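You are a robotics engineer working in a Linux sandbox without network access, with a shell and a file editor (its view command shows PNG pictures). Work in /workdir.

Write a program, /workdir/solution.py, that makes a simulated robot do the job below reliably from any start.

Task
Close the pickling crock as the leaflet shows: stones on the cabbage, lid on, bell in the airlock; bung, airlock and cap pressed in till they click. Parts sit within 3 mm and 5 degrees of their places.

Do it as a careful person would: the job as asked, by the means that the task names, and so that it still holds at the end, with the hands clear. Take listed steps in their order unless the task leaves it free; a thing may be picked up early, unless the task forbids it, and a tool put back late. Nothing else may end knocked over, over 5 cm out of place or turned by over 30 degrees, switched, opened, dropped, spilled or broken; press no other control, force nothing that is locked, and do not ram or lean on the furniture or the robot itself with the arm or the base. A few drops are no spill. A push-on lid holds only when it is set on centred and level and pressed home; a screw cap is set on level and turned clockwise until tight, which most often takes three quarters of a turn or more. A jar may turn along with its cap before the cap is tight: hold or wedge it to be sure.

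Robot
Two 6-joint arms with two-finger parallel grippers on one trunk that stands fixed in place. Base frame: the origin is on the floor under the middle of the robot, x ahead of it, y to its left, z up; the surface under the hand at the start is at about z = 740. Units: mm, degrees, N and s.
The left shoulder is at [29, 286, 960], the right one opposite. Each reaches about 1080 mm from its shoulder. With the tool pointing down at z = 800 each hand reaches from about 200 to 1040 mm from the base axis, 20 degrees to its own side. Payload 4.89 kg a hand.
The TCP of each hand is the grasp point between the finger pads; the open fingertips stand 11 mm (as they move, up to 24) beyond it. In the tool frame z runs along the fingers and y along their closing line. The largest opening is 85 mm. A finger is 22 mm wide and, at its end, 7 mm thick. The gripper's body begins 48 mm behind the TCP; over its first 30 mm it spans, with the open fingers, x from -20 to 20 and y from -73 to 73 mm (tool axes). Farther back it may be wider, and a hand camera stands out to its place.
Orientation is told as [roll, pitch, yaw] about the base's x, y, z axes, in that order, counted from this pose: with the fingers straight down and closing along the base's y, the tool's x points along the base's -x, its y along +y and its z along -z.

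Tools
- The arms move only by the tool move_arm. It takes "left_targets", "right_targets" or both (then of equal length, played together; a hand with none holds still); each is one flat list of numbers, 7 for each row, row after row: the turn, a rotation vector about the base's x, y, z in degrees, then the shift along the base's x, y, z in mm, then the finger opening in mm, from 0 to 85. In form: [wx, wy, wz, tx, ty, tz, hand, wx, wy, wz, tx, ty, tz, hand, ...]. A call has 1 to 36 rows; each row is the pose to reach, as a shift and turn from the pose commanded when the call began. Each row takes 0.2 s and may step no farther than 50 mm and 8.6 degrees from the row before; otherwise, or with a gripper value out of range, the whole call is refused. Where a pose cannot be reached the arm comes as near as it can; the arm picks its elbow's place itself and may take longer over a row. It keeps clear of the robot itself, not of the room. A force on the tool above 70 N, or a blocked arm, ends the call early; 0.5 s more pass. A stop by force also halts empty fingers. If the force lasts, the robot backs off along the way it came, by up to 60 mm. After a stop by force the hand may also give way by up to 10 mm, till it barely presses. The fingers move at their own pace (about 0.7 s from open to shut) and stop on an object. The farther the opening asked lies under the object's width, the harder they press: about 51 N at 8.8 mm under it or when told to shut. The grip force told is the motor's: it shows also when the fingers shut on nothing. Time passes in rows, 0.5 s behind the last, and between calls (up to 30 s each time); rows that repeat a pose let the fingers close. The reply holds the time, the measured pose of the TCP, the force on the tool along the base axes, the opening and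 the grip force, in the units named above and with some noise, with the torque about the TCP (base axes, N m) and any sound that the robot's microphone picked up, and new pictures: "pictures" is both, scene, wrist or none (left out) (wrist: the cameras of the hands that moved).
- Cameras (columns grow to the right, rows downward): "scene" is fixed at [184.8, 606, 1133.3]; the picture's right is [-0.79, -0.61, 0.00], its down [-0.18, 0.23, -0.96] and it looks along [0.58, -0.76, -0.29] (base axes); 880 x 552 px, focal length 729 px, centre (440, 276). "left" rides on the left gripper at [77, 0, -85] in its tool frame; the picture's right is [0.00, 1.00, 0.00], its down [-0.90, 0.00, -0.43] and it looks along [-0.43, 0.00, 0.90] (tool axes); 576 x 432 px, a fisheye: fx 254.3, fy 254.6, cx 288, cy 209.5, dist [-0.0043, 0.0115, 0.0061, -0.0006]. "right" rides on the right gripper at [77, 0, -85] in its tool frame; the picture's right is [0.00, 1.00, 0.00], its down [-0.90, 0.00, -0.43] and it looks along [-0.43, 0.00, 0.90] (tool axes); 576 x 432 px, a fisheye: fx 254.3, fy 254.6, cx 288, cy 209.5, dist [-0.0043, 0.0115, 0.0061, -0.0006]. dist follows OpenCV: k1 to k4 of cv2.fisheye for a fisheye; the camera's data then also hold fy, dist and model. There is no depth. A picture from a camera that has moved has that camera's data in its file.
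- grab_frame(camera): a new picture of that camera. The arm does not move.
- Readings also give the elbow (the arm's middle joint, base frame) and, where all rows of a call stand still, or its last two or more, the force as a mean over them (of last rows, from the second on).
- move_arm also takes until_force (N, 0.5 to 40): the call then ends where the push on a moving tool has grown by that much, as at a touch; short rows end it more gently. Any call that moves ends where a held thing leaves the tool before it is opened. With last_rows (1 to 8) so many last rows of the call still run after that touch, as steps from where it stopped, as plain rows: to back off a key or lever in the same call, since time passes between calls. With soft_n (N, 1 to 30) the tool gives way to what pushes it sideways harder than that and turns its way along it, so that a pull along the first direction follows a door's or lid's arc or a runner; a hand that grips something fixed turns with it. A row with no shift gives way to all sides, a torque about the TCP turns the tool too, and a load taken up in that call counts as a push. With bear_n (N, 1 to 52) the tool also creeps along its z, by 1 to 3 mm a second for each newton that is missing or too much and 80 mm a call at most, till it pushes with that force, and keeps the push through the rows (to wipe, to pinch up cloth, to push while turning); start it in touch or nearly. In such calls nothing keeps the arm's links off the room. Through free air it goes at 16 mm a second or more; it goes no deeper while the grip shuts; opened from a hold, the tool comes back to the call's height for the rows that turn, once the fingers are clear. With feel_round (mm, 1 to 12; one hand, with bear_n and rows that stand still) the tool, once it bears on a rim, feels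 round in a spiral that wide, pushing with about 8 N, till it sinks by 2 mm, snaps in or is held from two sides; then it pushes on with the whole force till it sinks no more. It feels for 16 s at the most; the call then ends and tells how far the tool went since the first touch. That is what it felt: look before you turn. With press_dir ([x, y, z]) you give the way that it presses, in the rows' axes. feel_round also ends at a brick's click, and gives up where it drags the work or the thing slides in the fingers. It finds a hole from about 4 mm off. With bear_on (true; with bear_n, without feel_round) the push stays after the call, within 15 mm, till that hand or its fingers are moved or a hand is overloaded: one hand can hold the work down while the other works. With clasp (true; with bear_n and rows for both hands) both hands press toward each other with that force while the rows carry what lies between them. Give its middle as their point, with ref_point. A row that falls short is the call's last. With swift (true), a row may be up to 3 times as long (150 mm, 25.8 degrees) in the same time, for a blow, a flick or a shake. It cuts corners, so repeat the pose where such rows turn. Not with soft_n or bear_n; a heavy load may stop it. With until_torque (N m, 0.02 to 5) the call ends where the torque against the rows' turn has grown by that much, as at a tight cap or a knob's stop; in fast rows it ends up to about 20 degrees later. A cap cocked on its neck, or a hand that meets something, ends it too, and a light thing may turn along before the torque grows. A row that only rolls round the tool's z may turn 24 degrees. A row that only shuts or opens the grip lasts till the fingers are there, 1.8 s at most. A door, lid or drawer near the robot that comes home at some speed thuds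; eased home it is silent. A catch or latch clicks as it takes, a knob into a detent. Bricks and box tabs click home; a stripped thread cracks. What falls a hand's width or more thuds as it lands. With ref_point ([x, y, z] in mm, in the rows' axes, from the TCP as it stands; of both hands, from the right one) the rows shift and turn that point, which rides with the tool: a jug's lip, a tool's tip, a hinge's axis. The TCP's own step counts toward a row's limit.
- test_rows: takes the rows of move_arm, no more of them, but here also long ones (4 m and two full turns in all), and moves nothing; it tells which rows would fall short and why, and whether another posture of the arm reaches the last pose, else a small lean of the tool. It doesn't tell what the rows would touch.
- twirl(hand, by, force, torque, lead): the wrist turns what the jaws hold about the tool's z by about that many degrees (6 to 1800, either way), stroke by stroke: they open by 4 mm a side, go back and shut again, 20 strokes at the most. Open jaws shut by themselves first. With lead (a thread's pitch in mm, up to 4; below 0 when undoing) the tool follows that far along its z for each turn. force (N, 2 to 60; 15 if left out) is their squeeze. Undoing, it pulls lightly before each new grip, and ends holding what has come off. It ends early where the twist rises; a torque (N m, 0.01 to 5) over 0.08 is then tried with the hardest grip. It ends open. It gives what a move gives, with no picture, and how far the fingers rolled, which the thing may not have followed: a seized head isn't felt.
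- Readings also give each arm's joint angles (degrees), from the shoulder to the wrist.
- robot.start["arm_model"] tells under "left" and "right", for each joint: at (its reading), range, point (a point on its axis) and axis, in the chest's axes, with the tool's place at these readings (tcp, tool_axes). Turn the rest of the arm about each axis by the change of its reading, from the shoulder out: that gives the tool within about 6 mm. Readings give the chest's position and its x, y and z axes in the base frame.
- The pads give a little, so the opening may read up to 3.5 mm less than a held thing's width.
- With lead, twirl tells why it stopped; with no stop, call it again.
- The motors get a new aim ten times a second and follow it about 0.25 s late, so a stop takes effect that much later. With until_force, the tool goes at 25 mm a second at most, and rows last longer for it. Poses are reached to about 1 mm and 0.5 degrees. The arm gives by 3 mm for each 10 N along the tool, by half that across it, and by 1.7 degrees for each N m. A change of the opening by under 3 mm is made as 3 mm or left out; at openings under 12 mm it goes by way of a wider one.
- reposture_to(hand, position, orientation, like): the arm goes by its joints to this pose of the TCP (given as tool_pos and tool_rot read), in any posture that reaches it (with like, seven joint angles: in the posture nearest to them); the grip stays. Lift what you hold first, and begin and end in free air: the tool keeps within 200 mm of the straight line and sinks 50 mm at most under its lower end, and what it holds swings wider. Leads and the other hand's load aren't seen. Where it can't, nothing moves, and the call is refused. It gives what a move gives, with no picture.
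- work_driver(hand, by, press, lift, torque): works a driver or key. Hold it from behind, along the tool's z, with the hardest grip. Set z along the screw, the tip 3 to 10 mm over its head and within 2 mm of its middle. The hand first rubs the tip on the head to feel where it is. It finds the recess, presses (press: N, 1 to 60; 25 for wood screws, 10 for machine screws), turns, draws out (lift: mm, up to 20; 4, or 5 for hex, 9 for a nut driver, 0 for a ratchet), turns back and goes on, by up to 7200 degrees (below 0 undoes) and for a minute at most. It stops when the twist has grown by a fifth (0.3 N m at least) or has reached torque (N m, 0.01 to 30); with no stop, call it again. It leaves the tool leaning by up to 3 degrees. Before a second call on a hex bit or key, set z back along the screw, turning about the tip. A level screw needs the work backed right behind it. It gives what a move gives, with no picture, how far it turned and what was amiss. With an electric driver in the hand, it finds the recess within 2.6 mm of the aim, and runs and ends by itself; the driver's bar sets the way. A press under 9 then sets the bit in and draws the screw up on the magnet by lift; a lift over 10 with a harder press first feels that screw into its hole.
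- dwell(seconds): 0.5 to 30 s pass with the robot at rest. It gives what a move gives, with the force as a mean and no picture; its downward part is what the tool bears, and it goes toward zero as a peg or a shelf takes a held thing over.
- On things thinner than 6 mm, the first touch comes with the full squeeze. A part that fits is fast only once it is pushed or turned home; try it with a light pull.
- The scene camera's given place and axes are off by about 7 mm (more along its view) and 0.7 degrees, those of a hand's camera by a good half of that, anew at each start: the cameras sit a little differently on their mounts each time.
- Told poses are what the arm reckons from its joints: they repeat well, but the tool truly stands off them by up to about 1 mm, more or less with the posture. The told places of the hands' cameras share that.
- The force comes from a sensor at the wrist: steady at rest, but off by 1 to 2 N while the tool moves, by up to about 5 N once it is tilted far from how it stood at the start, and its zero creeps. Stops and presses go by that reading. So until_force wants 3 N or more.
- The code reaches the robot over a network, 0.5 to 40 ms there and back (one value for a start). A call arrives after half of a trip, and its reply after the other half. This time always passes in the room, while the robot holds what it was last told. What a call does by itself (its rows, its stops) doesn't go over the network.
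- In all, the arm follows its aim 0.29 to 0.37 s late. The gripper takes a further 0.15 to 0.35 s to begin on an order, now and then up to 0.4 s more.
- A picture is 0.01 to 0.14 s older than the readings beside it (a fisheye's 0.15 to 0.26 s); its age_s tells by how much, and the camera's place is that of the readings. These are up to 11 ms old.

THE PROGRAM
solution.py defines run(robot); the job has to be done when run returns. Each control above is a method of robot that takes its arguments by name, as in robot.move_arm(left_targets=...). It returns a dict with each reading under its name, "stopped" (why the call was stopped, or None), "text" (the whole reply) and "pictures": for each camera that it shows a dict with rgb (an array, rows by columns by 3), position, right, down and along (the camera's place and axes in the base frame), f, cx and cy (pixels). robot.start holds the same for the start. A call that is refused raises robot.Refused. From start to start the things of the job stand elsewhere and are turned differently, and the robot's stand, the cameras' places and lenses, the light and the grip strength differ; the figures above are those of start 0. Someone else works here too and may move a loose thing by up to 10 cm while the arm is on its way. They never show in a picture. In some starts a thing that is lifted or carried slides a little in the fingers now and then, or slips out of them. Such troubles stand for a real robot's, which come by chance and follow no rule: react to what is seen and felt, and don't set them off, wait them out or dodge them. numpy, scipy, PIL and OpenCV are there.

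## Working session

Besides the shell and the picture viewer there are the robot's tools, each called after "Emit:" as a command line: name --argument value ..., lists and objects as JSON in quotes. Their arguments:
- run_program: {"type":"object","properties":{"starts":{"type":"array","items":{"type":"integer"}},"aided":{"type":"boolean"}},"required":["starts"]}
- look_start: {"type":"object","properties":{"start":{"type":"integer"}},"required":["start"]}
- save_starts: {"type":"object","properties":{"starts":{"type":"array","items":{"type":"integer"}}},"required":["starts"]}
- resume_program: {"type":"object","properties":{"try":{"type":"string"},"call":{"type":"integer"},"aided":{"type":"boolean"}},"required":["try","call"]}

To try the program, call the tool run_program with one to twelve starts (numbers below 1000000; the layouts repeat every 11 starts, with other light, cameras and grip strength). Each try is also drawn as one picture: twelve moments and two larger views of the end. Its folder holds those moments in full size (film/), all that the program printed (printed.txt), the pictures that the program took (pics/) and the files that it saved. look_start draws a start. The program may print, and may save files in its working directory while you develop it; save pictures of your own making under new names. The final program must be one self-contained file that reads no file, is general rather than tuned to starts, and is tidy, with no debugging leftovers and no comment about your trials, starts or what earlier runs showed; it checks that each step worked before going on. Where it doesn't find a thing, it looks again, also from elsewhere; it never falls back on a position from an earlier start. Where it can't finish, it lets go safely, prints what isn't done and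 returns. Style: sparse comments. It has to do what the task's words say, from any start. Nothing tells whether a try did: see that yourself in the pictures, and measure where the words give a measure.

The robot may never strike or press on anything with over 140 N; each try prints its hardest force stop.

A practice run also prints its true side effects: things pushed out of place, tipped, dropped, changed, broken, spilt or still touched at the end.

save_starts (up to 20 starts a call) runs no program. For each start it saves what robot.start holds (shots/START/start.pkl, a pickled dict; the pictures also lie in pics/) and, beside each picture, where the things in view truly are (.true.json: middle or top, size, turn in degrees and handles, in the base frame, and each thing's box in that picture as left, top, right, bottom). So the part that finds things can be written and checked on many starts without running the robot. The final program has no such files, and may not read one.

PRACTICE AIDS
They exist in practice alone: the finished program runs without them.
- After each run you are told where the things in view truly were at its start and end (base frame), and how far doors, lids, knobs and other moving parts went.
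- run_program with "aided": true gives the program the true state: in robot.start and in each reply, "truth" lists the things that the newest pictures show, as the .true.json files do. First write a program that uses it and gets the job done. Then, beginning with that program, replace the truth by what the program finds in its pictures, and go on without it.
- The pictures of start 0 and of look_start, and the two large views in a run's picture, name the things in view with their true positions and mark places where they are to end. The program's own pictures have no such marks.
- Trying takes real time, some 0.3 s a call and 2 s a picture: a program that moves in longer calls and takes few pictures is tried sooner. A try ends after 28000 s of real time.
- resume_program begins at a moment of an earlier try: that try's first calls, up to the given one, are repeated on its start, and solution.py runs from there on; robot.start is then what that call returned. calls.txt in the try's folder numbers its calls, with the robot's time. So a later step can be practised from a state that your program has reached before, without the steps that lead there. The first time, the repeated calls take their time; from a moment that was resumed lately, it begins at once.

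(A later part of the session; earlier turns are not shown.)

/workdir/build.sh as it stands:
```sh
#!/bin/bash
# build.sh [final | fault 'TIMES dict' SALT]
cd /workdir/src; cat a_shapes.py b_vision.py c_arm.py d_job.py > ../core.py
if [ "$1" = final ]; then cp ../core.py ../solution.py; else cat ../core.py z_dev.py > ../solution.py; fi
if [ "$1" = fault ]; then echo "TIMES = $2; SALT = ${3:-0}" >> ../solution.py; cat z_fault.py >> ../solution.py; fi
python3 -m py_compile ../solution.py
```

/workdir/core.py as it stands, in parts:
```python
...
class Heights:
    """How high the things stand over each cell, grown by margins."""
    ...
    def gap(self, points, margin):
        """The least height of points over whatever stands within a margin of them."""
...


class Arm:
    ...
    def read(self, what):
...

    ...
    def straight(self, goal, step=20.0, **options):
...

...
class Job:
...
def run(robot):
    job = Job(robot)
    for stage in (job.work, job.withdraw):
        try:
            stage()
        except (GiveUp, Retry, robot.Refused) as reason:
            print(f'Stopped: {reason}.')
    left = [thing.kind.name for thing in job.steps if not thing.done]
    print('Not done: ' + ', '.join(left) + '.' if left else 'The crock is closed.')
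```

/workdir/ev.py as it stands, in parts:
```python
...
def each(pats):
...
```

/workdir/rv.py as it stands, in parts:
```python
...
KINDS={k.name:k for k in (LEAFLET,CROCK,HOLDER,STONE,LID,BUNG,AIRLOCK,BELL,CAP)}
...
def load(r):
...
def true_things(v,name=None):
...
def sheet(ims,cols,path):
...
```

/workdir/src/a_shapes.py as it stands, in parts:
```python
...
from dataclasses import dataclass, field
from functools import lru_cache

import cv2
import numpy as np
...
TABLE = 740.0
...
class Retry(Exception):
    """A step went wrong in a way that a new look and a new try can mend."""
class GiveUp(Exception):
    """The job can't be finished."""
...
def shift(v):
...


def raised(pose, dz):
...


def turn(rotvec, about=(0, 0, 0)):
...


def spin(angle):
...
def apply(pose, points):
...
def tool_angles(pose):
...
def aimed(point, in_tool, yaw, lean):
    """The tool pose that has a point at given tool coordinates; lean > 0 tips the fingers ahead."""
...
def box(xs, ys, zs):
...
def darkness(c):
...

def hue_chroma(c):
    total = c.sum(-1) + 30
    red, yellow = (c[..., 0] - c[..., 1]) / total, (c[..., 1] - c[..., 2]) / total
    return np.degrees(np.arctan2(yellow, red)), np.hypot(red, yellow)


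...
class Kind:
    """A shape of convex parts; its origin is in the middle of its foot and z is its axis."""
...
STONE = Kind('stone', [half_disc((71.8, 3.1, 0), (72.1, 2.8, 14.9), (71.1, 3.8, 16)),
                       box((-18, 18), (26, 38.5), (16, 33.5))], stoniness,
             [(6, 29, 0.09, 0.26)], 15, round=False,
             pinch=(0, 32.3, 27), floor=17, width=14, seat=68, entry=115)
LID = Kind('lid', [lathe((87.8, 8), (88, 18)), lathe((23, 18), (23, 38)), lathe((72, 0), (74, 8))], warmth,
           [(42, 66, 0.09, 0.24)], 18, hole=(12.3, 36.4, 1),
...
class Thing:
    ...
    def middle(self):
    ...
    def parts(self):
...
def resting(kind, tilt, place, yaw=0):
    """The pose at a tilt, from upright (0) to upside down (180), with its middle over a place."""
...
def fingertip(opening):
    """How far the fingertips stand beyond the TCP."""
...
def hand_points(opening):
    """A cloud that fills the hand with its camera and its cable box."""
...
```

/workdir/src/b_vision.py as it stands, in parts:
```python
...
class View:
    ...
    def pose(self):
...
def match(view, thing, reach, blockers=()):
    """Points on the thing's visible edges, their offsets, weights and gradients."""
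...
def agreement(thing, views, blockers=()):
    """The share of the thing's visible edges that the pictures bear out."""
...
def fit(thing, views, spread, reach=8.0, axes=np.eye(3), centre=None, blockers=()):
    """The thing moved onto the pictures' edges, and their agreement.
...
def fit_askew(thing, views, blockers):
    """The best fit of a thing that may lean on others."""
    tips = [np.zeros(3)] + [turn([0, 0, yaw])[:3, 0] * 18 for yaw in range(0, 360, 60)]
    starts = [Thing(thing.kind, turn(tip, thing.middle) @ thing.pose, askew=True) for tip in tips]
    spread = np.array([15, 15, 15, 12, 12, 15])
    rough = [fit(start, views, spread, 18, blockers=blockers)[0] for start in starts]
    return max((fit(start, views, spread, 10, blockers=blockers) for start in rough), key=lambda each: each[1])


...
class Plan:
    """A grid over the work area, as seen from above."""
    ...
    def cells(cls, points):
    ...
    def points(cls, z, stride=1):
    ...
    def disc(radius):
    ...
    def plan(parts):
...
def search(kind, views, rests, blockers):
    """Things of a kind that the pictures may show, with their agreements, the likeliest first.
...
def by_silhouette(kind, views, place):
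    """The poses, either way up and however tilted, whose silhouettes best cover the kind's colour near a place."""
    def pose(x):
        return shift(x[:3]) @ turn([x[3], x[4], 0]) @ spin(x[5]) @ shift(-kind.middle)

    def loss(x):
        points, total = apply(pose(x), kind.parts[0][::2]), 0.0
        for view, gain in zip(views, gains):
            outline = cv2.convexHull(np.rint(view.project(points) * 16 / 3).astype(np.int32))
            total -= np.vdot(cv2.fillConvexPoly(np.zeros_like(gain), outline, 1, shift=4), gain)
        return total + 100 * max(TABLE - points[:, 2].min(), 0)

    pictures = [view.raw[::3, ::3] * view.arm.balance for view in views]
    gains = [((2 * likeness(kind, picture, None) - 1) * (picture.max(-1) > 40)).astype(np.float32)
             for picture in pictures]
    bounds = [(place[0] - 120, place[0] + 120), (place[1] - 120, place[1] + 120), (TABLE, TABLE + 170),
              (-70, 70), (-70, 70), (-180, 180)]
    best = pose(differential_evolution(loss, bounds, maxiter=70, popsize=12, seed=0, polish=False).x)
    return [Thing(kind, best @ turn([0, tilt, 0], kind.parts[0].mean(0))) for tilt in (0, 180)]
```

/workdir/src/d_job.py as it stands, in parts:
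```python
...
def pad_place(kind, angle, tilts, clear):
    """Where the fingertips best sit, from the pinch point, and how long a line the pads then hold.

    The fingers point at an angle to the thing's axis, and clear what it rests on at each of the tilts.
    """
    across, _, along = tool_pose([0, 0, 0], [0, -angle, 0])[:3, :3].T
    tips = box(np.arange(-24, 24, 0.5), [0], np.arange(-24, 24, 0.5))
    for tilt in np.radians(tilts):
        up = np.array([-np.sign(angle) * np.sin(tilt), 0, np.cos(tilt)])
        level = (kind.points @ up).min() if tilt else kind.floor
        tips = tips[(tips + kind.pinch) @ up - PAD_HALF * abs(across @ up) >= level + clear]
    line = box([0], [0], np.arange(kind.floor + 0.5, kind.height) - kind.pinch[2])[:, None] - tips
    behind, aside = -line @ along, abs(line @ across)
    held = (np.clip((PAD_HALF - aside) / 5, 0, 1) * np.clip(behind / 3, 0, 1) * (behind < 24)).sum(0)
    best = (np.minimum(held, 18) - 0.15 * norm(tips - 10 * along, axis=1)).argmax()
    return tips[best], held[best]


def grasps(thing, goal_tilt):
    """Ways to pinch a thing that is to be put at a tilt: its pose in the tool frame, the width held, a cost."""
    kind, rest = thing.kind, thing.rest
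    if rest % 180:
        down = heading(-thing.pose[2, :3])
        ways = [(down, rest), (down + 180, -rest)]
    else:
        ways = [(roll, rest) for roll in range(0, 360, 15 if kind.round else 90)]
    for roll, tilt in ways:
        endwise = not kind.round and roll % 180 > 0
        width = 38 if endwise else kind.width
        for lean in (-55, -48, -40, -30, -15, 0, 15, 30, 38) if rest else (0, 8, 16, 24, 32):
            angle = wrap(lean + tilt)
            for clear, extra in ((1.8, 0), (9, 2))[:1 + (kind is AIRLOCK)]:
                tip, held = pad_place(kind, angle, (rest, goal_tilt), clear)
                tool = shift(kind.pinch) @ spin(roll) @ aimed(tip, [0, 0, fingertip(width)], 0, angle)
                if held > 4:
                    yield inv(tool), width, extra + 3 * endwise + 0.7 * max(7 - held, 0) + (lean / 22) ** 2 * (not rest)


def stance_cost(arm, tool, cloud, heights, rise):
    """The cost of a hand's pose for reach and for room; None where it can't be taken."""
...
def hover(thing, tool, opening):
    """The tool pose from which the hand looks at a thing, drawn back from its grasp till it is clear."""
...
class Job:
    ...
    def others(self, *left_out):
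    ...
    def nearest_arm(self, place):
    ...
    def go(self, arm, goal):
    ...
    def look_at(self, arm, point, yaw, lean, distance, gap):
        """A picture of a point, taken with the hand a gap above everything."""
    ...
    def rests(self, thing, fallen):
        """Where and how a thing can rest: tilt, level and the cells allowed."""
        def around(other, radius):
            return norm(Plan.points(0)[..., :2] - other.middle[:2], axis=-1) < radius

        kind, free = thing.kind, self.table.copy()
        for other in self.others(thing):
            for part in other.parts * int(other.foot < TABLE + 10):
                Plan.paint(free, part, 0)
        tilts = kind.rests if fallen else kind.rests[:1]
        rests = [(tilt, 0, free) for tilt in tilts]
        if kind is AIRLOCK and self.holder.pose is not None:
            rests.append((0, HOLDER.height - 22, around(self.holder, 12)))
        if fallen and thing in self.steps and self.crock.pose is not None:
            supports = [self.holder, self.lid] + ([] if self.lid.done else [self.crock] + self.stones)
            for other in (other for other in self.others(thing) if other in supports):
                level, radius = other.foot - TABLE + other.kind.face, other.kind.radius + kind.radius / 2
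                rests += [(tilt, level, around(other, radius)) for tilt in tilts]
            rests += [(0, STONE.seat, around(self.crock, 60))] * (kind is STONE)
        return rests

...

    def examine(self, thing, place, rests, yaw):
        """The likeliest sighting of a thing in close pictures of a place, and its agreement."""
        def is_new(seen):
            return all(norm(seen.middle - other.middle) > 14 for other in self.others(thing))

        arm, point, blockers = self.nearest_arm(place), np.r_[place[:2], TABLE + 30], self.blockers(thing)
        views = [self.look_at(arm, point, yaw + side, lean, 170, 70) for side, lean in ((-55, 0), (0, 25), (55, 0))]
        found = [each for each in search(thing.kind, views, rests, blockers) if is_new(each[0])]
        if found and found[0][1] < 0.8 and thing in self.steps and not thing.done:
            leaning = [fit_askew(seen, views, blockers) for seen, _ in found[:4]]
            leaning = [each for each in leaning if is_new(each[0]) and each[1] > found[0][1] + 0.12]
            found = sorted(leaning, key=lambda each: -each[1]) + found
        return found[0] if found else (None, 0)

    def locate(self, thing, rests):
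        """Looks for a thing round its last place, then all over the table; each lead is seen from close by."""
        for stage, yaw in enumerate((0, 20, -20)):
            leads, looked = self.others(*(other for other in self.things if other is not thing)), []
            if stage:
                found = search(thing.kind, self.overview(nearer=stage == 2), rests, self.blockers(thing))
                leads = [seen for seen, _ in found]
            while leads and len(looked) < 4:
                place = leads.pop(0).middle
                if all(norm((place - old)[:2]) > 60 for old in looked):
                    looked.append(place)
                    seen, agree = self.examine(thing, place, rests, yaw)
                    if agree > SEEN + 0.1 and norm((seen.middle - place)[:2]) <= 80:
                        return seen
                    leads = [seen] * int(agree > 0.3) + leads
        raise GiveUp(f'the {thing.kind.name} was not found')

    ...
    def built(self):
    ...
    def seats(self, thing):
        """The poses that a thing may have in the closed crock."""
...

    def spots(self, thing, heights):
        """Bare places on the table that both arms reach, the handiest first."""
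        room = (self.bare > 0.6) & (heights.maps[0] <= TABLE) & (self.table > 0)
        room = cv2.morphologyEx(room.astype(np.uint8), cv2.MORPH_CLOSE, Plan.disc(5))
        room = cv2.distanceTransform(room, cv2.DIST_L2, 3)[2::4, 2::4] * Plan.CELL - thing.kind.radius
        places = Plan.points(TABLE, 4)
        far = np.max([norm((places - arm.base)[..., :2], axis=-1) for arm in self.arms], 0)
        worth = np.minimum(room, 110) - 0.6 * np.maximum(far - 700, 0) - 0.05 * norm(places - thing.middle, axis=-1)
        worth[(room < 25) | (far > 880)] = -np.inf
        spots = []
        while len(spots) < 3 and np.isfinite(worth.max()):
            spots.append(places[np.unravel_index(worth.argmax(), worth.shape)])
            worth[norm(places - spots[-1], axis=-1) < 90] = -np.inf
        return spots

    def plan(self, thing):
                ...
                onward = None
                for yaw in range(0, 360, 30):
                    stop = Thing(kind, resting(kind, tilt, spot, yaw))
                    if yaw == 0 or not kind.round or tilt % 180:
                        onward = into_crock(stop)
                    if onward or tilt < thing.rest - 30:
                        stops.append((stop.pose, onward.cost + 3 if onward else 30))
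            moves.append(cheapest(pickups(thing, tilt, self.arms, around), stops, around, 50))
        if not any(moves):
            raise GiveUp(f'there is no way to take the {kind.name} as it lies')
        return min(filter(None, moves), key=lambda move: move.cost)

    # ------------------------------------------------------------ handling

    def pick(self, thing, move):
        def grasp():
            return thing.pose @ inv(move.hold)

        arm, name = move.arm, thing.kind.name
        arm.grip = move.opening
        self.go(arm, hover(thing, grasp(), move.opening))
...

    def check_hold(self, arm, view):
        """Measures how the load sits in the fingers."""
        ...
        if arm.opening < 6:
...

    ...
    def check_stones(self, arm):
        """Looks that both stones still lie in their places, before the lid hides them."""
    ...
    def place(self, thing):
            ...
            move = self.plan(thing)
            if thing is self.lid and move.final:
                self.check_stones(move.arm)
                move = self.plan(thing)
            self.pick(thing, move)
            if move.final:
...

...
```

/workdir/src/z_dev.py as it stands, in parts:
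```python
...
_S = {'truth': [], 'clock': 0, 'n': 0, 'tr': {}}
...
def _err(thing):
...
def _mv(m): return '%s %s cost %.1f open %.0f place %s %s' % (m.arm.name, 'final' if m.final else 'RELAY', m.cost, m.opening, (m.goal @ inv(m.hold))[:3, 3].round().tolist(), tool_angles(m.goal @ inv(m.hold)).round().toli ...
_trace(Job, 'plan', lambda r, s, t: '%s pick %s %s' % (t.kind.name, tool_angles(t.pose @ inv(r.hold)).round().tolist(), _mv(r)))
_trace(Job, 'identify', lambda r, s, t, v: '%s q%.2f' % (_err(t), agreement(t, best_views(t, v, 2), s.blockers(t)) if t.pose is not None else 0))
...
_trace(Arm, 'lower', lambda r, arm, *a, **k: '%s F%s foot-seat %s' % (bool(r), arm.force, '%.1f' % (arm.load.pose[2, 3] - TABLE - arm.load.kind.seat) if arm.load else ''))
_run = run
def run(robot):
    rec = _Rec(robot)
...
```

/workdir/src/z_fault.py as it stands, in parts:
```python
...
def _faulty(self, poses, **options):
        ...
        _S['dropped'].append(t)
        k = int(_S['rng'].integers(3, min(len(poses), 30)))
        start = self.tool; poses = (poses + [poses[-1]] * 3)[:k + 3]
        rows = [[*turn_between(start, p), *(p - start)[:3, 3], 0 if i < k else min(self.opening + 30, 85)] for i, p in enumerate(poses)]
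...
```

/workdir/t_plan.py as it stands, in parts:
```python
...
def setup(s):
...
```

```bash
cd /workdir && cat > t_han.py <<'E'
from rv import *
def shading(c): return np.stack([darkness(c), -darkness(c)])*2
H=Kind('stone',STONE.parts[1:],shading,[],0,plain=False,round=False)
def hq(th,views): return agreement(Thing(H,th.pose),views), fit(Thing(H,th.pose),views,[1,1,1,.5,.5,.5],3)[1]
for d,n,k,place in [('017_start23',49,'stone',(617,-101)),('017_start23',55,'stone',(707,-103)),('017_start23',72,'stone',(707,-103)),('017_start23',88,'stone',(707,-103)),('017_start26',91,'stone',(728,75))]:
    V,log,st=load('runs/'+d); views=[V[i] for i in sorted(V) if i<=n][-3:]
    bl=[t for v in views for t in true_things(v,'crock')][:1]
    f,q=fit_askew(by_silhouette(KINDS[k],views,np.array(place,float))[0],views,bl)
    print(d,n,round(q,2),np.round(hq(f,views),2))
for d in sorted(glob.glob('runs/017*')+glob.glob('runs/013_start1[18]')+['runs/013_start20']):
    V,log,st=load(d)
    for l in open(d+'/log.txt'):
        m=re.match(r' *(\d+) +[\d.]+ examine at \[ *(\S+) +(\S+)\]: stone \[(.*?)\] t0.0',l)
        if m:
            views=[V[i] for i in sorted(V) if i<=int(m[1])][-3:]; bl=[t for v in views for t in true_things(v,'crock')][:1]
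            place=np.array(eval(m[4]))
            f,q=fit_askew(by_silhouette(STONE,views,place)[0],views,bl); S._S['truth']=views[-1].truth
            print(d,m[1],S._err(f),round(q,2),np.round(hq(f,views),2))
E
python3 t_han.py
```

```text
017_start23 49 0.96 [0.05 0.07]
017_start23 55 1.0 [0.02 0.04]
017_start23 72 0.98 [0.07 0.07]
017_start23 88 0.98 [0.07 0.07]
017_start26 91 0.86 [0.5  0.46]
runs/017_start24 50 stone [930.3, 243.3, 757.6] t0.4 err [0.3, 0.3, 0.6] T0 dyaw -0.4 0.88 [0.64 0.72]
runs/017_start24 82 stone [762.4, 35.7, 762.0] t14.3 err [1.4, 2.7, 5.0] T0 dyaw 0.8 0.96 [0.39 0.41]
runs/017_start25 49 stone [697.2, -79.1, 755.4] t3.4 err [0.2, -0.1, -1.6] T0 dyaw 0.0 0.94 [0.7  0.68]
runs/017_start25 78 stone [841.0, -10.6, 758.4] t4.5 err [2.0, 1.4, 1.4] T0 dyaw -1.5 0.95 [0.42 0.62]
runs/017_start26 49 stone [731.6, 48.8, 759.0] t13.2 err [-1.4, 3.8, 2.0] T0 dyaw 2.0 0.76 [0.32 0.38]
runs/017_start26 56 stone [733.2, 44.6, 756.6] t1.1 err [0.2, -0.4, -0.4] T0 dyaw -0.1 0.89 [0.71 0.68]
runs/017_start27 50 stone [763.5, -189.1, 827.6] t6.7 err [0.5, 0.9, 2.6] T0 dyaw 0.2 0.87 [0.28 0.5 ]
runs/017_start27 76 stone [701.6, 33.5, 756.7] t1.6 err [0.6, -0.5, -0.3] T0 dyaw 0.3 0.96 [0.83 0.91]
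runs/017_start27 82 stone [701.9, 34.1, 757.2] t0.3 err [0.9, 0.1, 0.2] T0 dyaw 0.3 0.96 [0.87 0.89]
runs/017_start27 101 stone [771.6, -152.6, 865.6] t32.3 err [-22.4, -19.6, 40.6] T0 dyaw 72.5 0.35 [0.2  0.21]
runs/017_start28 49 stone [763.7, 135.5, 760.2] t13.0 err [-0.3, 4.5, 3.2] T0 dyaw 1.5 0.83 [0.29 0.25]
runs/017_start28 56 stone [763.1, 131.6, 757.5] t0.7 err [-0.9, 0.6, 0.5] T0 dyaw -0.3 0.99 [0.61 0.59]
runs/017_start28 83 stone [570.3, -21.1, 756.9] t0.6 err [0.3, 0.9, -0.1] T0 dyaw 0.3 0.98 [0.73 0.78]
runs/017_start28 102 stone [617.9, -24.7, 756.2] t1.0 err [-0.1, 0.3, -0.8] T0 dyaw 0.4 0.91 [0.6  0.64]
```

```bash
cd /workdir && sed -n 146,175p runs/017_start25/log.txt | cut -c1-170; cat mkexp.py; cat t_plan.py | head -40
```

```text
252 464.7 refresh True bell [688.9, -234.1, 766.0] t0.0 err [-0.1, -0.1, -0.0] T0 q[1.0] 
254 466.8 refresh True bell [688.6, -233.7, 766.0] t0.0 err [-0.4, 0.3, -0.0] T0 q[0.96] 
255 468.6 pick w23.6 f47 F[0.2 0.5 1. ] 
256 470.6    !!  ['heard: thud']
257 472.9 INJECTED bell row 4 [ 776. -191.  924.]
Trying again: the right arm let the held thing go.
260 476.8 refresh True lid [877.3, -140.0, 866.0] t0.0 err [0.3, 1.0, 0.0] T0 q[0.85] 
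260 476.8 seen_in_seat False bell [775.6, -191.2, 924.5] t0.3 err [12.6, 0.8, 172.5] T89 q[0.08] 
266 486.1 examine at [ 776. -191.]: bell [762.7, -192.1, 752.1] t90.0 err [-0.3, -0.1, 0.1] T89 q1.00  (3.1s)
Stopped: there is no way to take the bell as it lies.
Not done: bell, cap.
"""mkexp.py RUN BODY.py : solution.py = core + body, with the run's arm model, mounts and balances as PRESET"""
import sys, pickle
from rv import *
d=sys.argv[1]; V,log,st=load(d); arms={v.arm.name:v.arm for v in V.values()}
am=json_=st['arm_model']
import json
def plain(x): return x.tolist() if hasattr(x,'tolist') else {k:plain(v) for k,v in x.items()} if isinstance(x,dict) else [plain(v) for v in x] if isinstance(x,(list,tuple)) else x
pre='\nPRESET = %r\n'%dict(model=plain(am),mount={n:a.mount.tolist() for n,a in arms.items()},balance={n:a.balance.tolist() for n,a in arms.items()})
pre+='''
def preset(robot):
    robot.start = dict(robot.start, arm_model=PRESET['model'])
    job = Job(robot)
    for arm in job.arms:
        arm.mount, arm.balance, arm.calibrated = np.array(PRESET['mount'][arm.name]), np.array(PRESET['balance'][arm.name], np.float32), True
        arm.grip = min(arm.opening, 85)
    return job
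'''
open('solution.py','w').write(open('core.py').read()+pre+open(sys.argv[2]).read()+open('src/z_dev.py').read())
from solution import *
import solution as S, pickle, json, time, sys
N={v:k for k,v in S._NAMES.items()}
def truth(s):
    out={}
    for k in range(s%11,80,11):
        for c in ['scene','left','right']:
            for t in json.load(open(f'shots/{k}/pics/000_{c}.true.json'))['things']: 
                if not any(u['name']==t['name'] and norm(np.array(u['centre'])-t['centre'])<10 for u in out.values()): out[len(out)]=t
    return list(out.values())
def setup(s):
    class R: start=pickle.load(open(f'shots/{s}/start.pkl','rb'))
    job=Job(R); T=truth(s)
    for th in job.things:
        if th.kind is LEAFLET:
            for t in T:
                if t['name']=='leaflet': th.pose=spin(t['yaw']+90)@shift([-96.5,0,0]); th.pose=shift(t['centre'][:2]+[740])@th.pose
            continue
        t=[t for t in T if N.get(t['name'])==th.kind.name][0]; T.remove(t)
        th.pose=resting(th.kind,t['tilt'],t['centre'][:2]+[740],t['yaw'])
    P=Plan.points(0); job.bare=((P[...,0]>430)&(P[...,0]<1000)&(P[...,1]<400)&(P[...,1]>-750)).astype(np.float32)
    return job
if __name__=='__main__':
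  for s in range(11):
    job=setup(s); print('start',s)
    for th in job.steps:
        for k in range(3):
            m=job.plan(th); th.pose=m.goal
            if m.final: th.pose=job.seat_near(th,m.goal); th.done=True; break
```

```bash
cd /workdir && python3 - <<'E'
p='src/a_shapes.py'; s=open(p).read()
s=s.replace('''def hue_chroma(c):''','''def shading(c):
    return 2 * np.stack([darkness(c), -darkness(c)])


def hue_chroma(c):''')
s=s.replace('''LID = Kind('lid',''','''HANDLE = Kind('stone', STONE.parts[1:], shading, [], 33, plain=False, round=False)
LID = Kind('lid',''')
open(p,'w').write(s)

p='src/b_vision.py'; s=open(p).read()
s=s.replace('''    """The poses, either way up and however tilted, whose silhouettes best cover the kind's colour near a place."""''','''    """The thing, however tilted, whose silhouettes best cover its colour near a place."""''')
s=s.replace('''    best = pose(differential_evolution(loss, bounds, maxiter=70, popsize=12, seed=0, polish=False).x)
    return [Thing(kind, best @ turn([0, tilt, 0], kind.parts[0].mean(0))) for tilt in (0, 180)]
''','''    return Thing(kind, pose(differential_evolution(loss, bounds, maxiter=70, popsize=12, seed=0, polish=False).x))
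''')
s=s.replace('''    return max((fit(start, views, spread, 10, blockers=blockers) for start in rough), key=lambda each: each[1])
''','''    best, agree = max((fit(start, views, spread, 10, blockers=blockers) for start in rough), key=lambda each: each[1])
    if best.kind is STONE and agreement(Thing(HANDLE, best.pose), views, blockers) < 0.14:
        best.pose = best.pose @ turn([0, 180, 0], [0, 0, 8])
    return best, agree
''')
open(p,'w').write(s)

p='src/d_job.py'; s=open(p).read()
old=s[s.index("    def examine(self"):s.index("    def locate(self")]
new='''    def examine(self, thing, place, rests, yaw):
        """The likeliest sighting of a thing in close pictures of a place, and its agreement."""
        def ranked(sightings):
            new = [(seen, agree * (1 if norm((seen.middle - place)[:2]) < 150 else 0.5)) for seen, agree in sightings
                   if all(norm(seen.middle - other.middle) > 14 for other in self.others(thing))]
            return sorted(new, key=lambda each: 0.12 * each[0].askew + 0.06 * (each[0].tilt > 170) - each[1])

        arm, point, blockers = self.nearest_arm(place), np.r_[place[:2], TABLE + 30], self.blockers(thing)
        views = [self.look_at(arm, point, yaw + side, lean, 170, 70) for side, lean in ((-55, 0), (0, 25), (55, 0))]
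        found = search(thing.kind, views, rests, blockers)
        if thing in self.steps and not thing.done and all(agree < 0.8 for _, agree in ranked(found)):
            starts = [seen for seen, _ in ranked(found)[:3]]
            starts += [by_silhouette(thing.kind, views, place)] if thing.kind.colours else []
            found += [fit_askew(start, views, blockers) for start in starts]
        return next(iter(ranked(found)), (None, 0))

'''
s=s.replace(old,new)
old=s[s.index("            supports = [self.holder"):s.index("                level, radius = other.foot")]
new='''            hidden = [self.crock] + self.stones if self.lid.done else []
            supports = [other for other in self.others(thing, *hidden) if other.kind.colours and other.tilt < 20]
            for other in supports:
'''
s=s.replace(old,new)

old=s[s.index("        if not any(moves):"):s.index("    # ------------------------------------------------------------ handling")]
new='''        return min(filter(None, moves), key=lambda move: move.cost, default=None)

    def shoves(self, thing):
        """Ways to push a thing along the table with shut fingers: cost, arm, first and last tool pose."""
        before, during = Heights(self.others()), Heights(self.others(thing))
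        room, cloud = self.room(during), hand_points(0)
        for direction in range(0, 360, 20):
            way = spin(direction)[:3, 0]
            ahead = room[tuple(Plan.cells(thing.middle + np.outer([0, 30, 60, 90], way)).T)]
            if ahead.min() < ahead[0] - 3 or ahead[-1] < 40:
                continue
            behind = ((thing.middle - np.vstack(thing.parts)) @ way).max() + 20
            for arm, yaw, lean in product(self.arms, range(direction, direction + 360, 90), (-25, 0, 25)):
                first = aimed(thing.middle - behind * way, [0, 0, fingertip(0)], yaw, lean)
                first = raised(first, TABLE + 3 - apply(first, cloud)[:, 2].min())
                costs = [stance_cost(arm, shift(run * way) @ first, cloud, during if run else before, 50)
                         for run in (0, 35, 70, 105)]
                if None not in costs:
                    yield max(costs) - min(ahead[-1], 100) / 10, arm, first, shift(105 * way) @ first

'''
s=s.replace(old,new)
old=s[s.index("    def spots(self"):s.index("        places = Plan.points(TABLE, 4)")]
new='''    def room(self, heights):
        """How far each cell is from anything but bare table."""
        bare = (self.bare > 0.6) & (heights.maps[0] <= TABLE) & (self.table > 0)
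        bare = cv2.morphologyEx(bare.astype(np.uint8), cv2.MORPH_CLOSE, Plan.disc(5))
        return cv2.distanceTransform(bare, cv2.DIST_L2, 3) * Plan.CELL

    def spots(self, thing, heights):
        """Bare places on the table that both arms reach, the handiest first."""
        room = self.room(heights)[2::4, 2::4] - thing.kind.radius
'''
s=s.replace(old,new)
s=s.replace('''    def check_hold(self, arm, view):''','''    def shove(self, thing):
        """Pushes a thing that the fingers can't get round toward open room."""
        options = list(self.shoves(thing)) if thing.foot < TABLE + 8 else []
        if not options:
            raise GiveUp(f'there is no way to take the {thing.kind.name} as it lies')
        _, arm, first, last = min(options, key=lambda option: option[0])
        arm.grip, thing.balked = 0, []
        self.go(arm, hover(thing, first, 0))
        if not arm.straight(first, 4.5, until_force=6):
            arm.straight(last, 4.5, until_force=9)
        arm.straight(hover(thing, arm.tool, 0))
        raise Retry(f'the {thing.kind.name} had to be pushed clear')

    def check_hold(self, arm, view):''')
s=s.replace('''            if thing is self.lid and move.final:
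                self.check_stones(move.arm)
                move = self.plan(thing)
''','''            if thing is self.lid and move and move.final:
                self.check_stones(move.arm)
                move = self.plan(thing)
            if not move or len(thing.balked) > 2 and thing.foot < TABLE + 8:
                self.shove(thing)
''')
open(p,'w').write(s)
p='src/a_shapes.py'; s=open(p).read()
s=s.replace("from functools import lru_cache\n","from functools import lru_cache\nfrom itertools import product\n")
open(p,'w').write(s)
p='src/z_dev.py'; s=open(p).read()
s=s.replace("tool_angles(t.pose @ inv(r.hold)).round().tolist(), _mv(r)))","tool_angles(t.pose @ inv(r.hold)).round().tolist(), _mv(r)) if r else 'NO PLAN')")
open(p,'w').write(s)
E
./build.sh; grep -n "bare" src/d_job.py
```

```text
122:        self.bare = np.zeros(Plan.SHAPE, np.float32)
166:        """Keeps which cells are bare table, and which belong to the table at all."""
167:        self.bare = evidence(None, views, TABLE)
168:        grey = cv2.morphologyEx((self.bare > 0.5).astype(np.uint8), cv2.MORPH_OPEN, Plan.disc(40))
352:        """How far each cell is from anything but bare table."""
353:        bare = (self.bare > 0.6) & (heights.maps[0] <= TABLE) & (self.table > 0)
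354:        bare = cv2.morphologyEx(bare.astype(np.uint8), cv2.MORPH_CLOSE, Plan.disc(5))
355:        return cv2.distanceTransform(bare, cv2.DIST_L2, 3) * Plan.CELL
584:        """Sets the load down, on a bare part of the table if it can, and lets go."""
```

```bash
cd /workdir && python3 - <<'E'
p='src/d_job.py'; s=open(p).read()
old=s[s.index("    def room(self"):s.index("        places = Plan.points(TABLE, 4)")]
new='''    def room(self, heights, allowed=True):
        """How far each cell is from any thing and from the table's edge."""
        free = ((heights.maps[0] <= TABLE) & (self.table > 0) & allowed).astype(np.uint8)
        return cv2.distanceTransform(cv2.morphologyEx(free, cv2.MORPH_CLOSE, Plan.disc(5)), cv2.DIST_L2, 3) * Plan.CELL

    def spots(self, thing, heights):
        """Bare places on the table that both arms reach, the handiest first."""
        room = self.room(heights, self.bare > 0.6)[2::4, 2::4] - thing.kind.radius
'''
s=s.replace(old,new)
open(p,'w').write(s)
E
./build.sh; cat > t_shove.py <<'E'
from t_plan import *
import collections, io, contextlib
rng=np.random.default_rng(int(sys.argv[1])); res=collections.Counter()
for it in range(int(sys.argv[2])):
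    s=int(rng.integers(0,10)); job=setup(s); job.table=job.bare.copy()
    k=int(rng.integers(3,7))
    for th in job.steps[:k]: th.pose=job.seats(th)[0]; th.done=True
    th=job.steps[k]; tilt=rng.choice(th.kind.rests); a=rng.uniform(0,360); yaw=a+90*rng.choice([-1,1])+rng.normal()*25
    for r in np.arange(90,200,2.):
        th.pose=resting(th.kind,tilt,np.r_[job.crock.middle[:2],740]+r*spin(a)[:3,0],yaw)
        if norm((np.vstack(th.parts)-job.crock.middle)[:,:2],axis=1).min()>84: break
    if Heights(job.others(th,*job.built())).gap(np.vstack(th.parts),0)<-1: continue
    t0=time.time(); hist=[]
    with contextlib.redirect_stdout(io.StringIO()):
      for n in range(6):
        m=job.plan(th)
        if m is None:
            o=list(job.shoves(th))
            if not o: hist.append('STUCK'); break
            c,arm,f,l=min(o,key=lambda o:o[0]); th.pose=shift((l-f)[:3,3]*85/105)@th.pose; hist.append('shove%.0f'%c)
        else:
            hist.append('%s%.0f'%('final' if m.final else 'relay%d:'%Thing(th.kind,m.goal).rest,m.cost)); th.pose=m.goal
            if m.final: break
    print(s,th.kind.name,tilt,'a%.0f'%a,'crock',job.crock.middle[:2].round(),hist,'%.0fs'%(time.time()-t0))
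E
python3 t_shove.py 0 50
```

```text
8 bell 90 a15 crock [ 856. -311.] ['STUCK'] 1s
1 cap 90 a218 crock [545. -83.] ['shove1', 'final7'] 5s
6 bell 90 a294 crock [827. -86.] ['STUCK'] 1s
3 cap 90 a263 crock [ 878. -140.] ['shove9', 'final6'] 3s
0 cap 0 a108 crock [ 823. -172.] ['final9'] 1s
4 bung 0 a241 crock [ 837. -227.] ['shove9', 'final0'] 1sTraceback (most recent call last):
  File "/workdir/t_shove.py", line 16, in <module>
    m=job.plan(th)
  File "/workdir/solution.py", line 1581, in g
    t = _time.process_time(); r = f(*a, **k)
                                  ~^^^^^^^^^
  File "/workdir/solution.py", line 1265, in plan
    moves.append(cheapest(pickups(thing, tilt, self.arms, around), stops, around, 50))
                          ~~~~~~~^^^^^^^^^^^^^^^^^^^^^^^^^^^^^^^^
  File "/workdir/solution.py", line 947, in pickups
    for hold, width, cost in grasps(thing, goal_tilt):
                             ~~~~~~^^^^^^^^^^^^^^^^^^
  File "/workdir/solution.py", line 918, in grasps
    tip, held = pad_place(kind, angle, (rest, goal_tilt), clear)
                ~~~~~~~~~^^^^^^^^^^^^^^^^^^^^^^^^^^^^^^^^^^^^^^^
  File "/workdir/solution.py", line 900, in pad_place
    best = (np.minimum(held, 18) - 0.15 * norm(tips - 10 * along, axis=1)).argmax()
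ValueError: attempt to get argmax of an empty sequence
```

```bash
cd /workdir && python3 - <<'E'
p='src/d_job.py'; s=open(p).read()
s=s.replace('''    line = box([0], [0], np.arange(kind.floor''','''    if not len(tips):
        return None, 0
    line = box([0], [0], np.arange(kind.floor''')
s=s.replace('''                tool = shift(kind.pinch) @ spin(roll) @ aimed(tip, [0, 0, fingertip(width)], 0, angle)
                if held > 4:
''','''                if held > 4:
                    tool = shift(kind.pinch) @ spin(roll) @ aimed(tip, [0, 0, fingertip(width)], 0, angle)
''')
open(p,'w').write(s)
E
./build.sh; python3 t_shove.py 0 70
```

```text
8 bell 90 a15 crock [ 856. -311.] ['STUCK'] 1s
1 cap 90 a218 crock [545. -83.] ['shove1', 'final7'] 5s
6 bell 90 a294 crock [827. -86.] ['STUCK'] 1s
3 cap 90 a263 crock [ 878. -140.] ['shove9', 'final6'] 3s
0 cap 0 a108 crock [ 823. -172.] ['final9'] 1s
4 bung 0 a241 crock [ 837. -227.] ['shove9', 'final0'] 1s
2 bell 180 a359 crock [ 818. -131.] ['STUCK'] 1s
3 bell 180 a248 crock [ 878. -140.] ['relay90:48', 'relay0:5', 'final1'] 2s
8 bung 90 a189 crock [ 856. -311.] ['shove1', 'final4'] 5s
4 airlock 180 a336 crock [ 837. -227.] ['STUCK'] 7s
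6 bell 0 a214 crock [827. -86.] ['STUCK'] 1s
7 airlock 90 a82 crock [840. -97.] ['shove-2', 'STUCK'] 7s
0 bung 65 a283 crock [ 823. -172.] ['STUCK'] 3s
7 cap 0 a121 crock [840. -97.] ['final8'] 1s
8 airlock 180 a83 crock [ 856. -311.] ['relay90:14', 'final0'] 6s
5 airlock 180 a33 crock [ 794. -172.] ['STUCK'] 6s
8 airlock 180 a72 crock [ 856. -311.] ['relay90:19', 'final2'] 6s
0 airlock 180 a226 crock [ 823. -172.] ['relay90:10', 'final1'] 7s
4 airlock 90 a180 crock [ 837. -227.] ['shove8', 'final9'] 6s
9 bell 90 a342 crock [ 792. -235.] ['STUCK'] 1s
8 cap 90 a191 crock [ 856. -311.] ['shove7', 'final4'] 3s
0 airlock 90 a256 crock [ 823. -172.] ['shove1', 'STUCK'] 6s
1 bung 0 a334 crock [545. -83.] ['final17'] 1s
8 bung 0 a353 crock [ 856. -311.] ['STUCK'] 1s
3 bung 90 a320 crock [ 878. -140.] ['STUCK'] 4s
2 airlock 90 a289 crock [ 818. -131.] ['shove-1', 'final3'] 3s
9 airlock 90 a159 crock [ 792. -235.] ['shove-1', 'final4'] 3s
6 bung 180 a221 crock [827. -86.] ['shove8', 'relay90:8', 'final2'] 11s
9 bell 0 a273 crock [ 792. -235.] ['STUCK'] 1s
8 cap 0 a303 crock [ 856. -311.] ['final19'] 1s
6 airlock 90 a348 crock [827. -86.] ['STUCK'] 3s
7 airlock 90 a320 crock [840. -97.] ['STUCK'] 3s
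1 bung 180 a211 crock [545. -83.] ['relay90:14', 'final2'] 5s
7 cap 0 a104 crock [840. -97.] ['final8'] 1s
4 cap 180 a345 crock [ 837. -227.] ['STUCK'] 3s
0 bell 0 a305 crock [ 823. -172.] ['STUCK'] 1s
8 airlock 90 a16 crock [ 856. -311.] ['STUCK'] 3s
7 airlock 180 a4 crock [840. -97.] ['STUCK'] 6s
1 bung 65 a99 crock [545. -83.] ['STUCK'] 2s
6 cap 180 a311 crock [827. -86.] ['STUCK'] 3s
4 airlock 90 a176 crock [ 837. -227.] ['shove1', 'final3'] 3s
6 cap 0 a97 crock [827. -86.] ['final8'] 1s
6 cap 0 a124 crock [827. -86.] ['final7'] 1s
7 airlock 90 a317 crock [840. -97.] ['STUCK'] 3s
2 bell 90 a333 crock [ 818. -131.] ['STUCK'] 1s
6 cap 180 a51 crock [827. -86.] ['STUCK'] 3s
0 bell 180 a142 crock [ 823. -172.] ['relay90:47', 'relay0:5', 'final0'] 2s
5 bell 180 a70 crock [ 794. -172.] ['relay90:48', 'shove-8', 'relay0:5', 'final0'] 2s
7 bell 0 a353 crock [840. -97.] ['STUCK'] 1s
4 bung 90 a352 crock [ 837. -227.] ['STUCK'] 4s
9 airlock 180 a242 crock [ 792. -235.] ['relay90:10', 'final0'] 7s
6 bell 180 a346 crock [827. -86.] ['STUCK'] 1s
5 airlock 180 a64 crock [ 794. -172.] ['relay90:11', 'final0'] 6s
9 bung 90 a32 crock [ 792. -235.] ['STUCK'] 5s
9 cap 0 a329 crock [ 792. -235.] ['STUCK'] 1s
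9 cap 0 a26 crock [ 792. -235.] ['STUCK'] 1s
2 cap 180 a179 crock [ 818. -131.] ['relay90:10', 'final1'] 4s
2 bell 90 a256 crock [ 818. -131.] ['shove1', 'shove1', 'relay0:5', 'final0'] 2s
7 bell 180 a33 crock [840. -97.] ['STUCK'] 1s
2 bung 90 a176 crock [ 818. -131.] ['STUCK'] 5s
5 bung 65 a288 crock [ 794. -172.] ['final3'] 0s
8 cap 90 a236 crock [ 856. -311.] ['shove9', 'shove-3', 'final2'] 6s
8 bung 90 a137 crock [ 856. -311.] ['shove8', 'final5'] 5s
6 cap 90 a175 crock [827. -86.] ['STUCK'] 3s
0 cap 180 a255 crock [ 823. -172.] ['relay90:13', 'final1'] 3s
9 cap 180 a287 crock [ 792. -235.] ['relay90:12', 'final1'] 3s
4 airlock 180 a195 crock [ 837. -227.] ['relay90:10', 'final1'] 6s
9 airlock 90 a268 crock [ 792. -235.] ['shove2', 'final5'] 3s
1 bung 65 a296 crock [545. -83.] ['shove2', 'relay65:11', 'final0'] 5s
0 cap 0 a353 crock [ 823. -172.] ['STUCK'] 1s
```

```bash
cd /workdir && python3 - <<'E'
p='src/d_job.py'; s=open(p).read()
old=s[s.index("        for direction in range(0, 360, 20):"):s.index("    # ------------------------------------------------------------ handling")]
new='''        for direction in range(0, 360, 20):
            way, side = spin(direction)[:3, :2].T
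            ahead = room[tuple(Plan.cells(thing.middle + np.outer([0, 30, 60, 90], way)).T)]
            if ahead.min() < ahead[0] - 5 or ahead[-1] < 35:
                continue
            back = thing.middle - (((thing.middle - np.vstack(thing.parts)) @ way).max() + 18) * way
            for arm, yaw, lean, aside in product(self.arms, (0, 90, 180, 270), (-35, -18, 0, 18, 35), (-10, 0, 10)):
                first = aimed(back + aside * side, [0, 0, fingertip(0)], direction + yaw, lean)
                first = raised(first, TABLE + 3 - apply(first, cloud)[:, 2].min())
                costs = [stance_cost(arm, shift(run * way) @ first, cloud, during if run else before, 50)
                         for run in (0, 25, 50, 75, 105)]
                if None not in costs:
                    yield max(costs) + abs(aside) / 5 - min(ahead[-1], 100) / 10, arm, first, shift(105 * way) @ first

'''
s=s.replace(old,new)
open(p,'w').write(s)
E
./build.sh; sed -i 's/a=rng.uniform(0,360)/a=rng.uniform(60,300)/; s/tilt=rng.choice(th.kind.rests)/tilt=rng.choice([t for t in th.kind.rests if t<180 or th.kind.radius>th.kind.height\/2])/' t_shove.py; python3 t_shove.py 1 70 > v/o.txt; grep -c . v/o.txt; grep STUCK v/o.txt; awk '{print $NF}' v/o.txt | sort -n | tail -3
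```

```text
70
8 bell 90 a67 crock [ 856. -311.] ['STUCK'] 1s
8 airlock 90 a262 crock [ 856. -311.] ['shove5', 'STUCK'] 8s
1 cap 90 a234 crock [545. -83.] ['STUCK'] 3s
2 bung 90 a91 crock [ 818. -131.] ['shove1', 'STUCK'] 10s
5 airlock 90 a86 crock [ 794. -172.] ['shove-1', 'STUCK'] 8s
3 cap 0 a297 crock [ 878. -140.] ['STUCK'] 1s
7 cap 90 a68 crock [840. -97.] ['STUCK'] 3s
6 airlock 90 a82 crock [827. -86.] ['STUCK'] 4s
0 bell 90 a98 crock [ 823. -172.] ['shove2', 'STUCK'] 3s
3 airlock 90 a112 crock [ 878. -140.] ['shove1', 'STUCK'] 8s
3 bell 90 a75 crock [ 878. -140.] ['STUCK'] 1s
10s
10s
11s
```

```bash
cd /workdir && cat > t_sh2.py <<'E'
from t_plan import *
import io, contextlib
from rv import sheet
ims=[]
for s,k,tilt,a in [(8,4,90,262),(1,6,90,234),(2,3,90,91),(5,4,90,86),(3,6,0,297),(6,4,90,82),(0,5,90,98),(3,4,90,112),(3,5,90,75)]:
    job=setup(s); job.table=job.bare.copy()
    for th in job.steps[:k]: th.pose=job.seats(th)[0]; th.done=True
    th=job.steps[k]; yaw=a+90
    for r in np.arange(90,200,2.):
        th.pose=resting(th.kind,tilt,np.r_[job.crock.middle[:2],740]+r*spin(a)[:3,0],yaw)
        if norm((np.vstack(th.parts)-job.crock.middle)[:,:2],axis=1).min()>84: break
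    H=Heights(job.others()).maps[0]; im=np.dstack([np.clip((H-740)**.5*15+20*job.table,0,255)]*3).astype(np.uint8); hist=[]
    with contextlib.redirect_stdout(io.StringIO()):
      for n in range(4):
        for p in th.parts: cv2.polylines(im,[cv2.convexHull(Plan.cells(p)[:,::-1].astype(np.int32))],True,(255,80*n,0))
        m=job.plan(th)
        if m is None:
            o=list(job.shoves(th))
            if not o: hist.append('STUCK'); break
            c,arm,f,l=min(o,key=lambda o:o[0]); th.pose=shift((l-f)[:3,3]*85/105)@th.pose; hist.append('shove%.0f'%c)
        else:
            hist.append('%s%.0f'%('final' if m.final else 'relay%d:'%Thing(th.kind,m.goal).rest,m.cost)); th.pose=m.goal
            if m.final: break
    print(s,th.kind.name,hist)
    ims.append(cv2.resize(im[100:440,130:560][::-1,::-1],None,fx=1.3,fy=1.3))
sheet(ims,3,'v/a.png')
E
python3 t_sh2.py
```

```text
8 airlock ['shove5', 'STUCK']
1 cap ['shove2', 'final1']
2 bung ['shove1', 'STUCK']
5 airlock ['shove5', 'final6']
3 cap ['STUCK']
6 airlock ['STUCK']
0 bell ['shove4', 'relay0:5', 'final0']
3 airlock ['shove3', 'final3']
3 bell ['STUCK']
```

View /workdir/v/a.png

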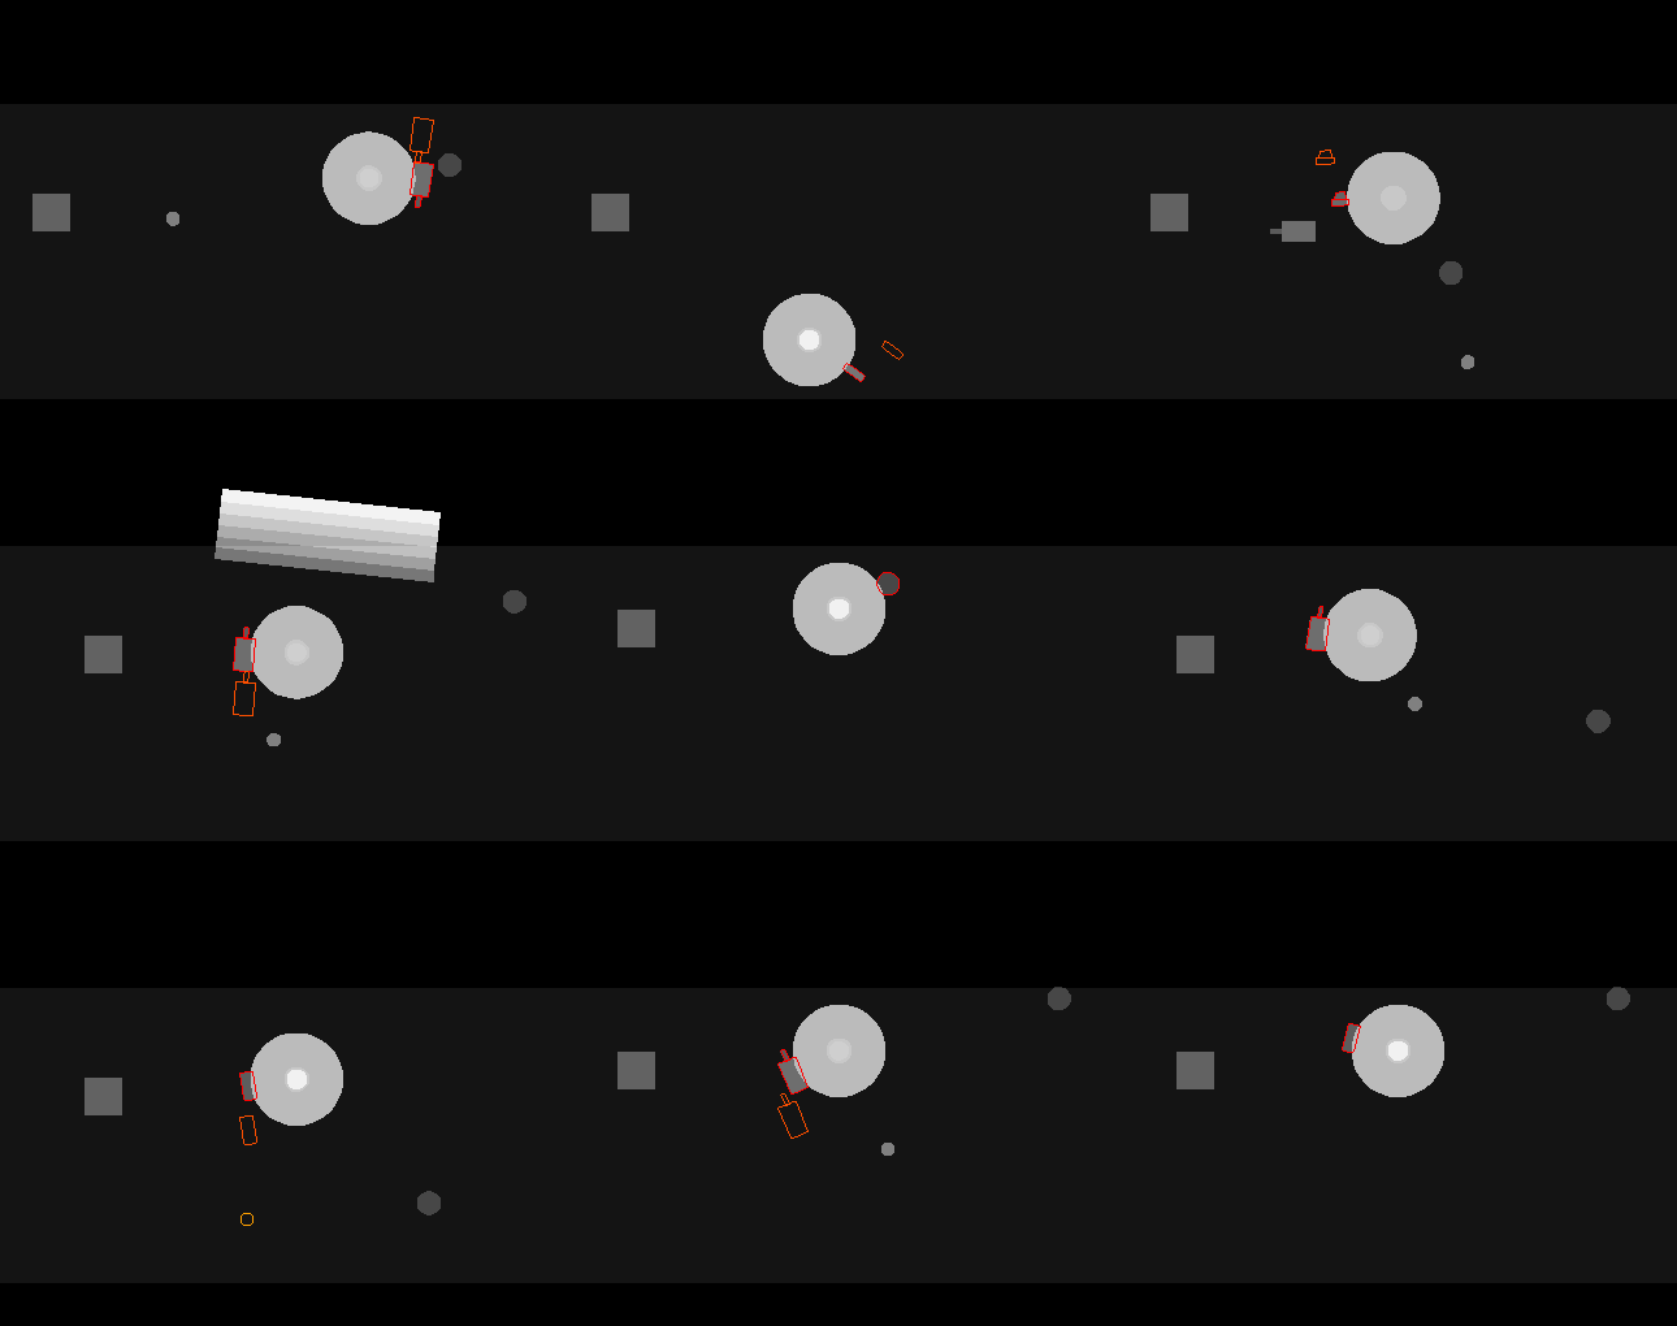

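```bash
cd /workdir && python3 - <<'E'
p='src/d_job.py'; s=open(p).read()
s=s.replace('''                    yield max(costs) + abs(aside) / 5 - min(ahead[-1], 100) / 10, arm, first, shift(105 * way) @ first
''','''                    cost = max(costs) + abs(aside) / 5 + 4 * way[0] - min(ahead[-1], 100) / 10
                    yield cost, arm, first, shift(105 * way) @ first
''')
s=s.replace("except (GiveUp, Retry, robot.Refused) as reason:","except Exception as reason:")
open(p,'w').write(s)
p='src/z_dev.py'; s=open(p).read()
s=s.replace("_run = run\n",'''def _loud(f):
    def g(*a):
        try: return f(*a)
        except (GiveUp, Retry): raise
        except Exception: print(_tb.format_exc()); raise
    return g
Job.work = _loud(Job.work); Job.withdraw = _loud(Job.withdraw)
_run = run
''')
open(p,'w').write(s)
p='src/z_fault.py'; s=open(p).read()
s=s.replace('''        k = int(_S['rng'].integers(3, min(len(poses), 30)))
''','''        run = np.cumsum([norm((b - a)[:3, 3]) for a, b in zip([self.tool] + poses, poses)])
        k = int(np.clip(np.searchsorted(run, _S['rng'].uniform(50, 280)), 2, min(len(poses) - 1, 30)))
''')
open(p,'w').write(s)
E
./build.sh fault "dict(stone=1,lid=1,bung=1,airlock=1,bell=1,cap=1)" 1; awk 'length>120' core.py
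```

```text
(no output)
```

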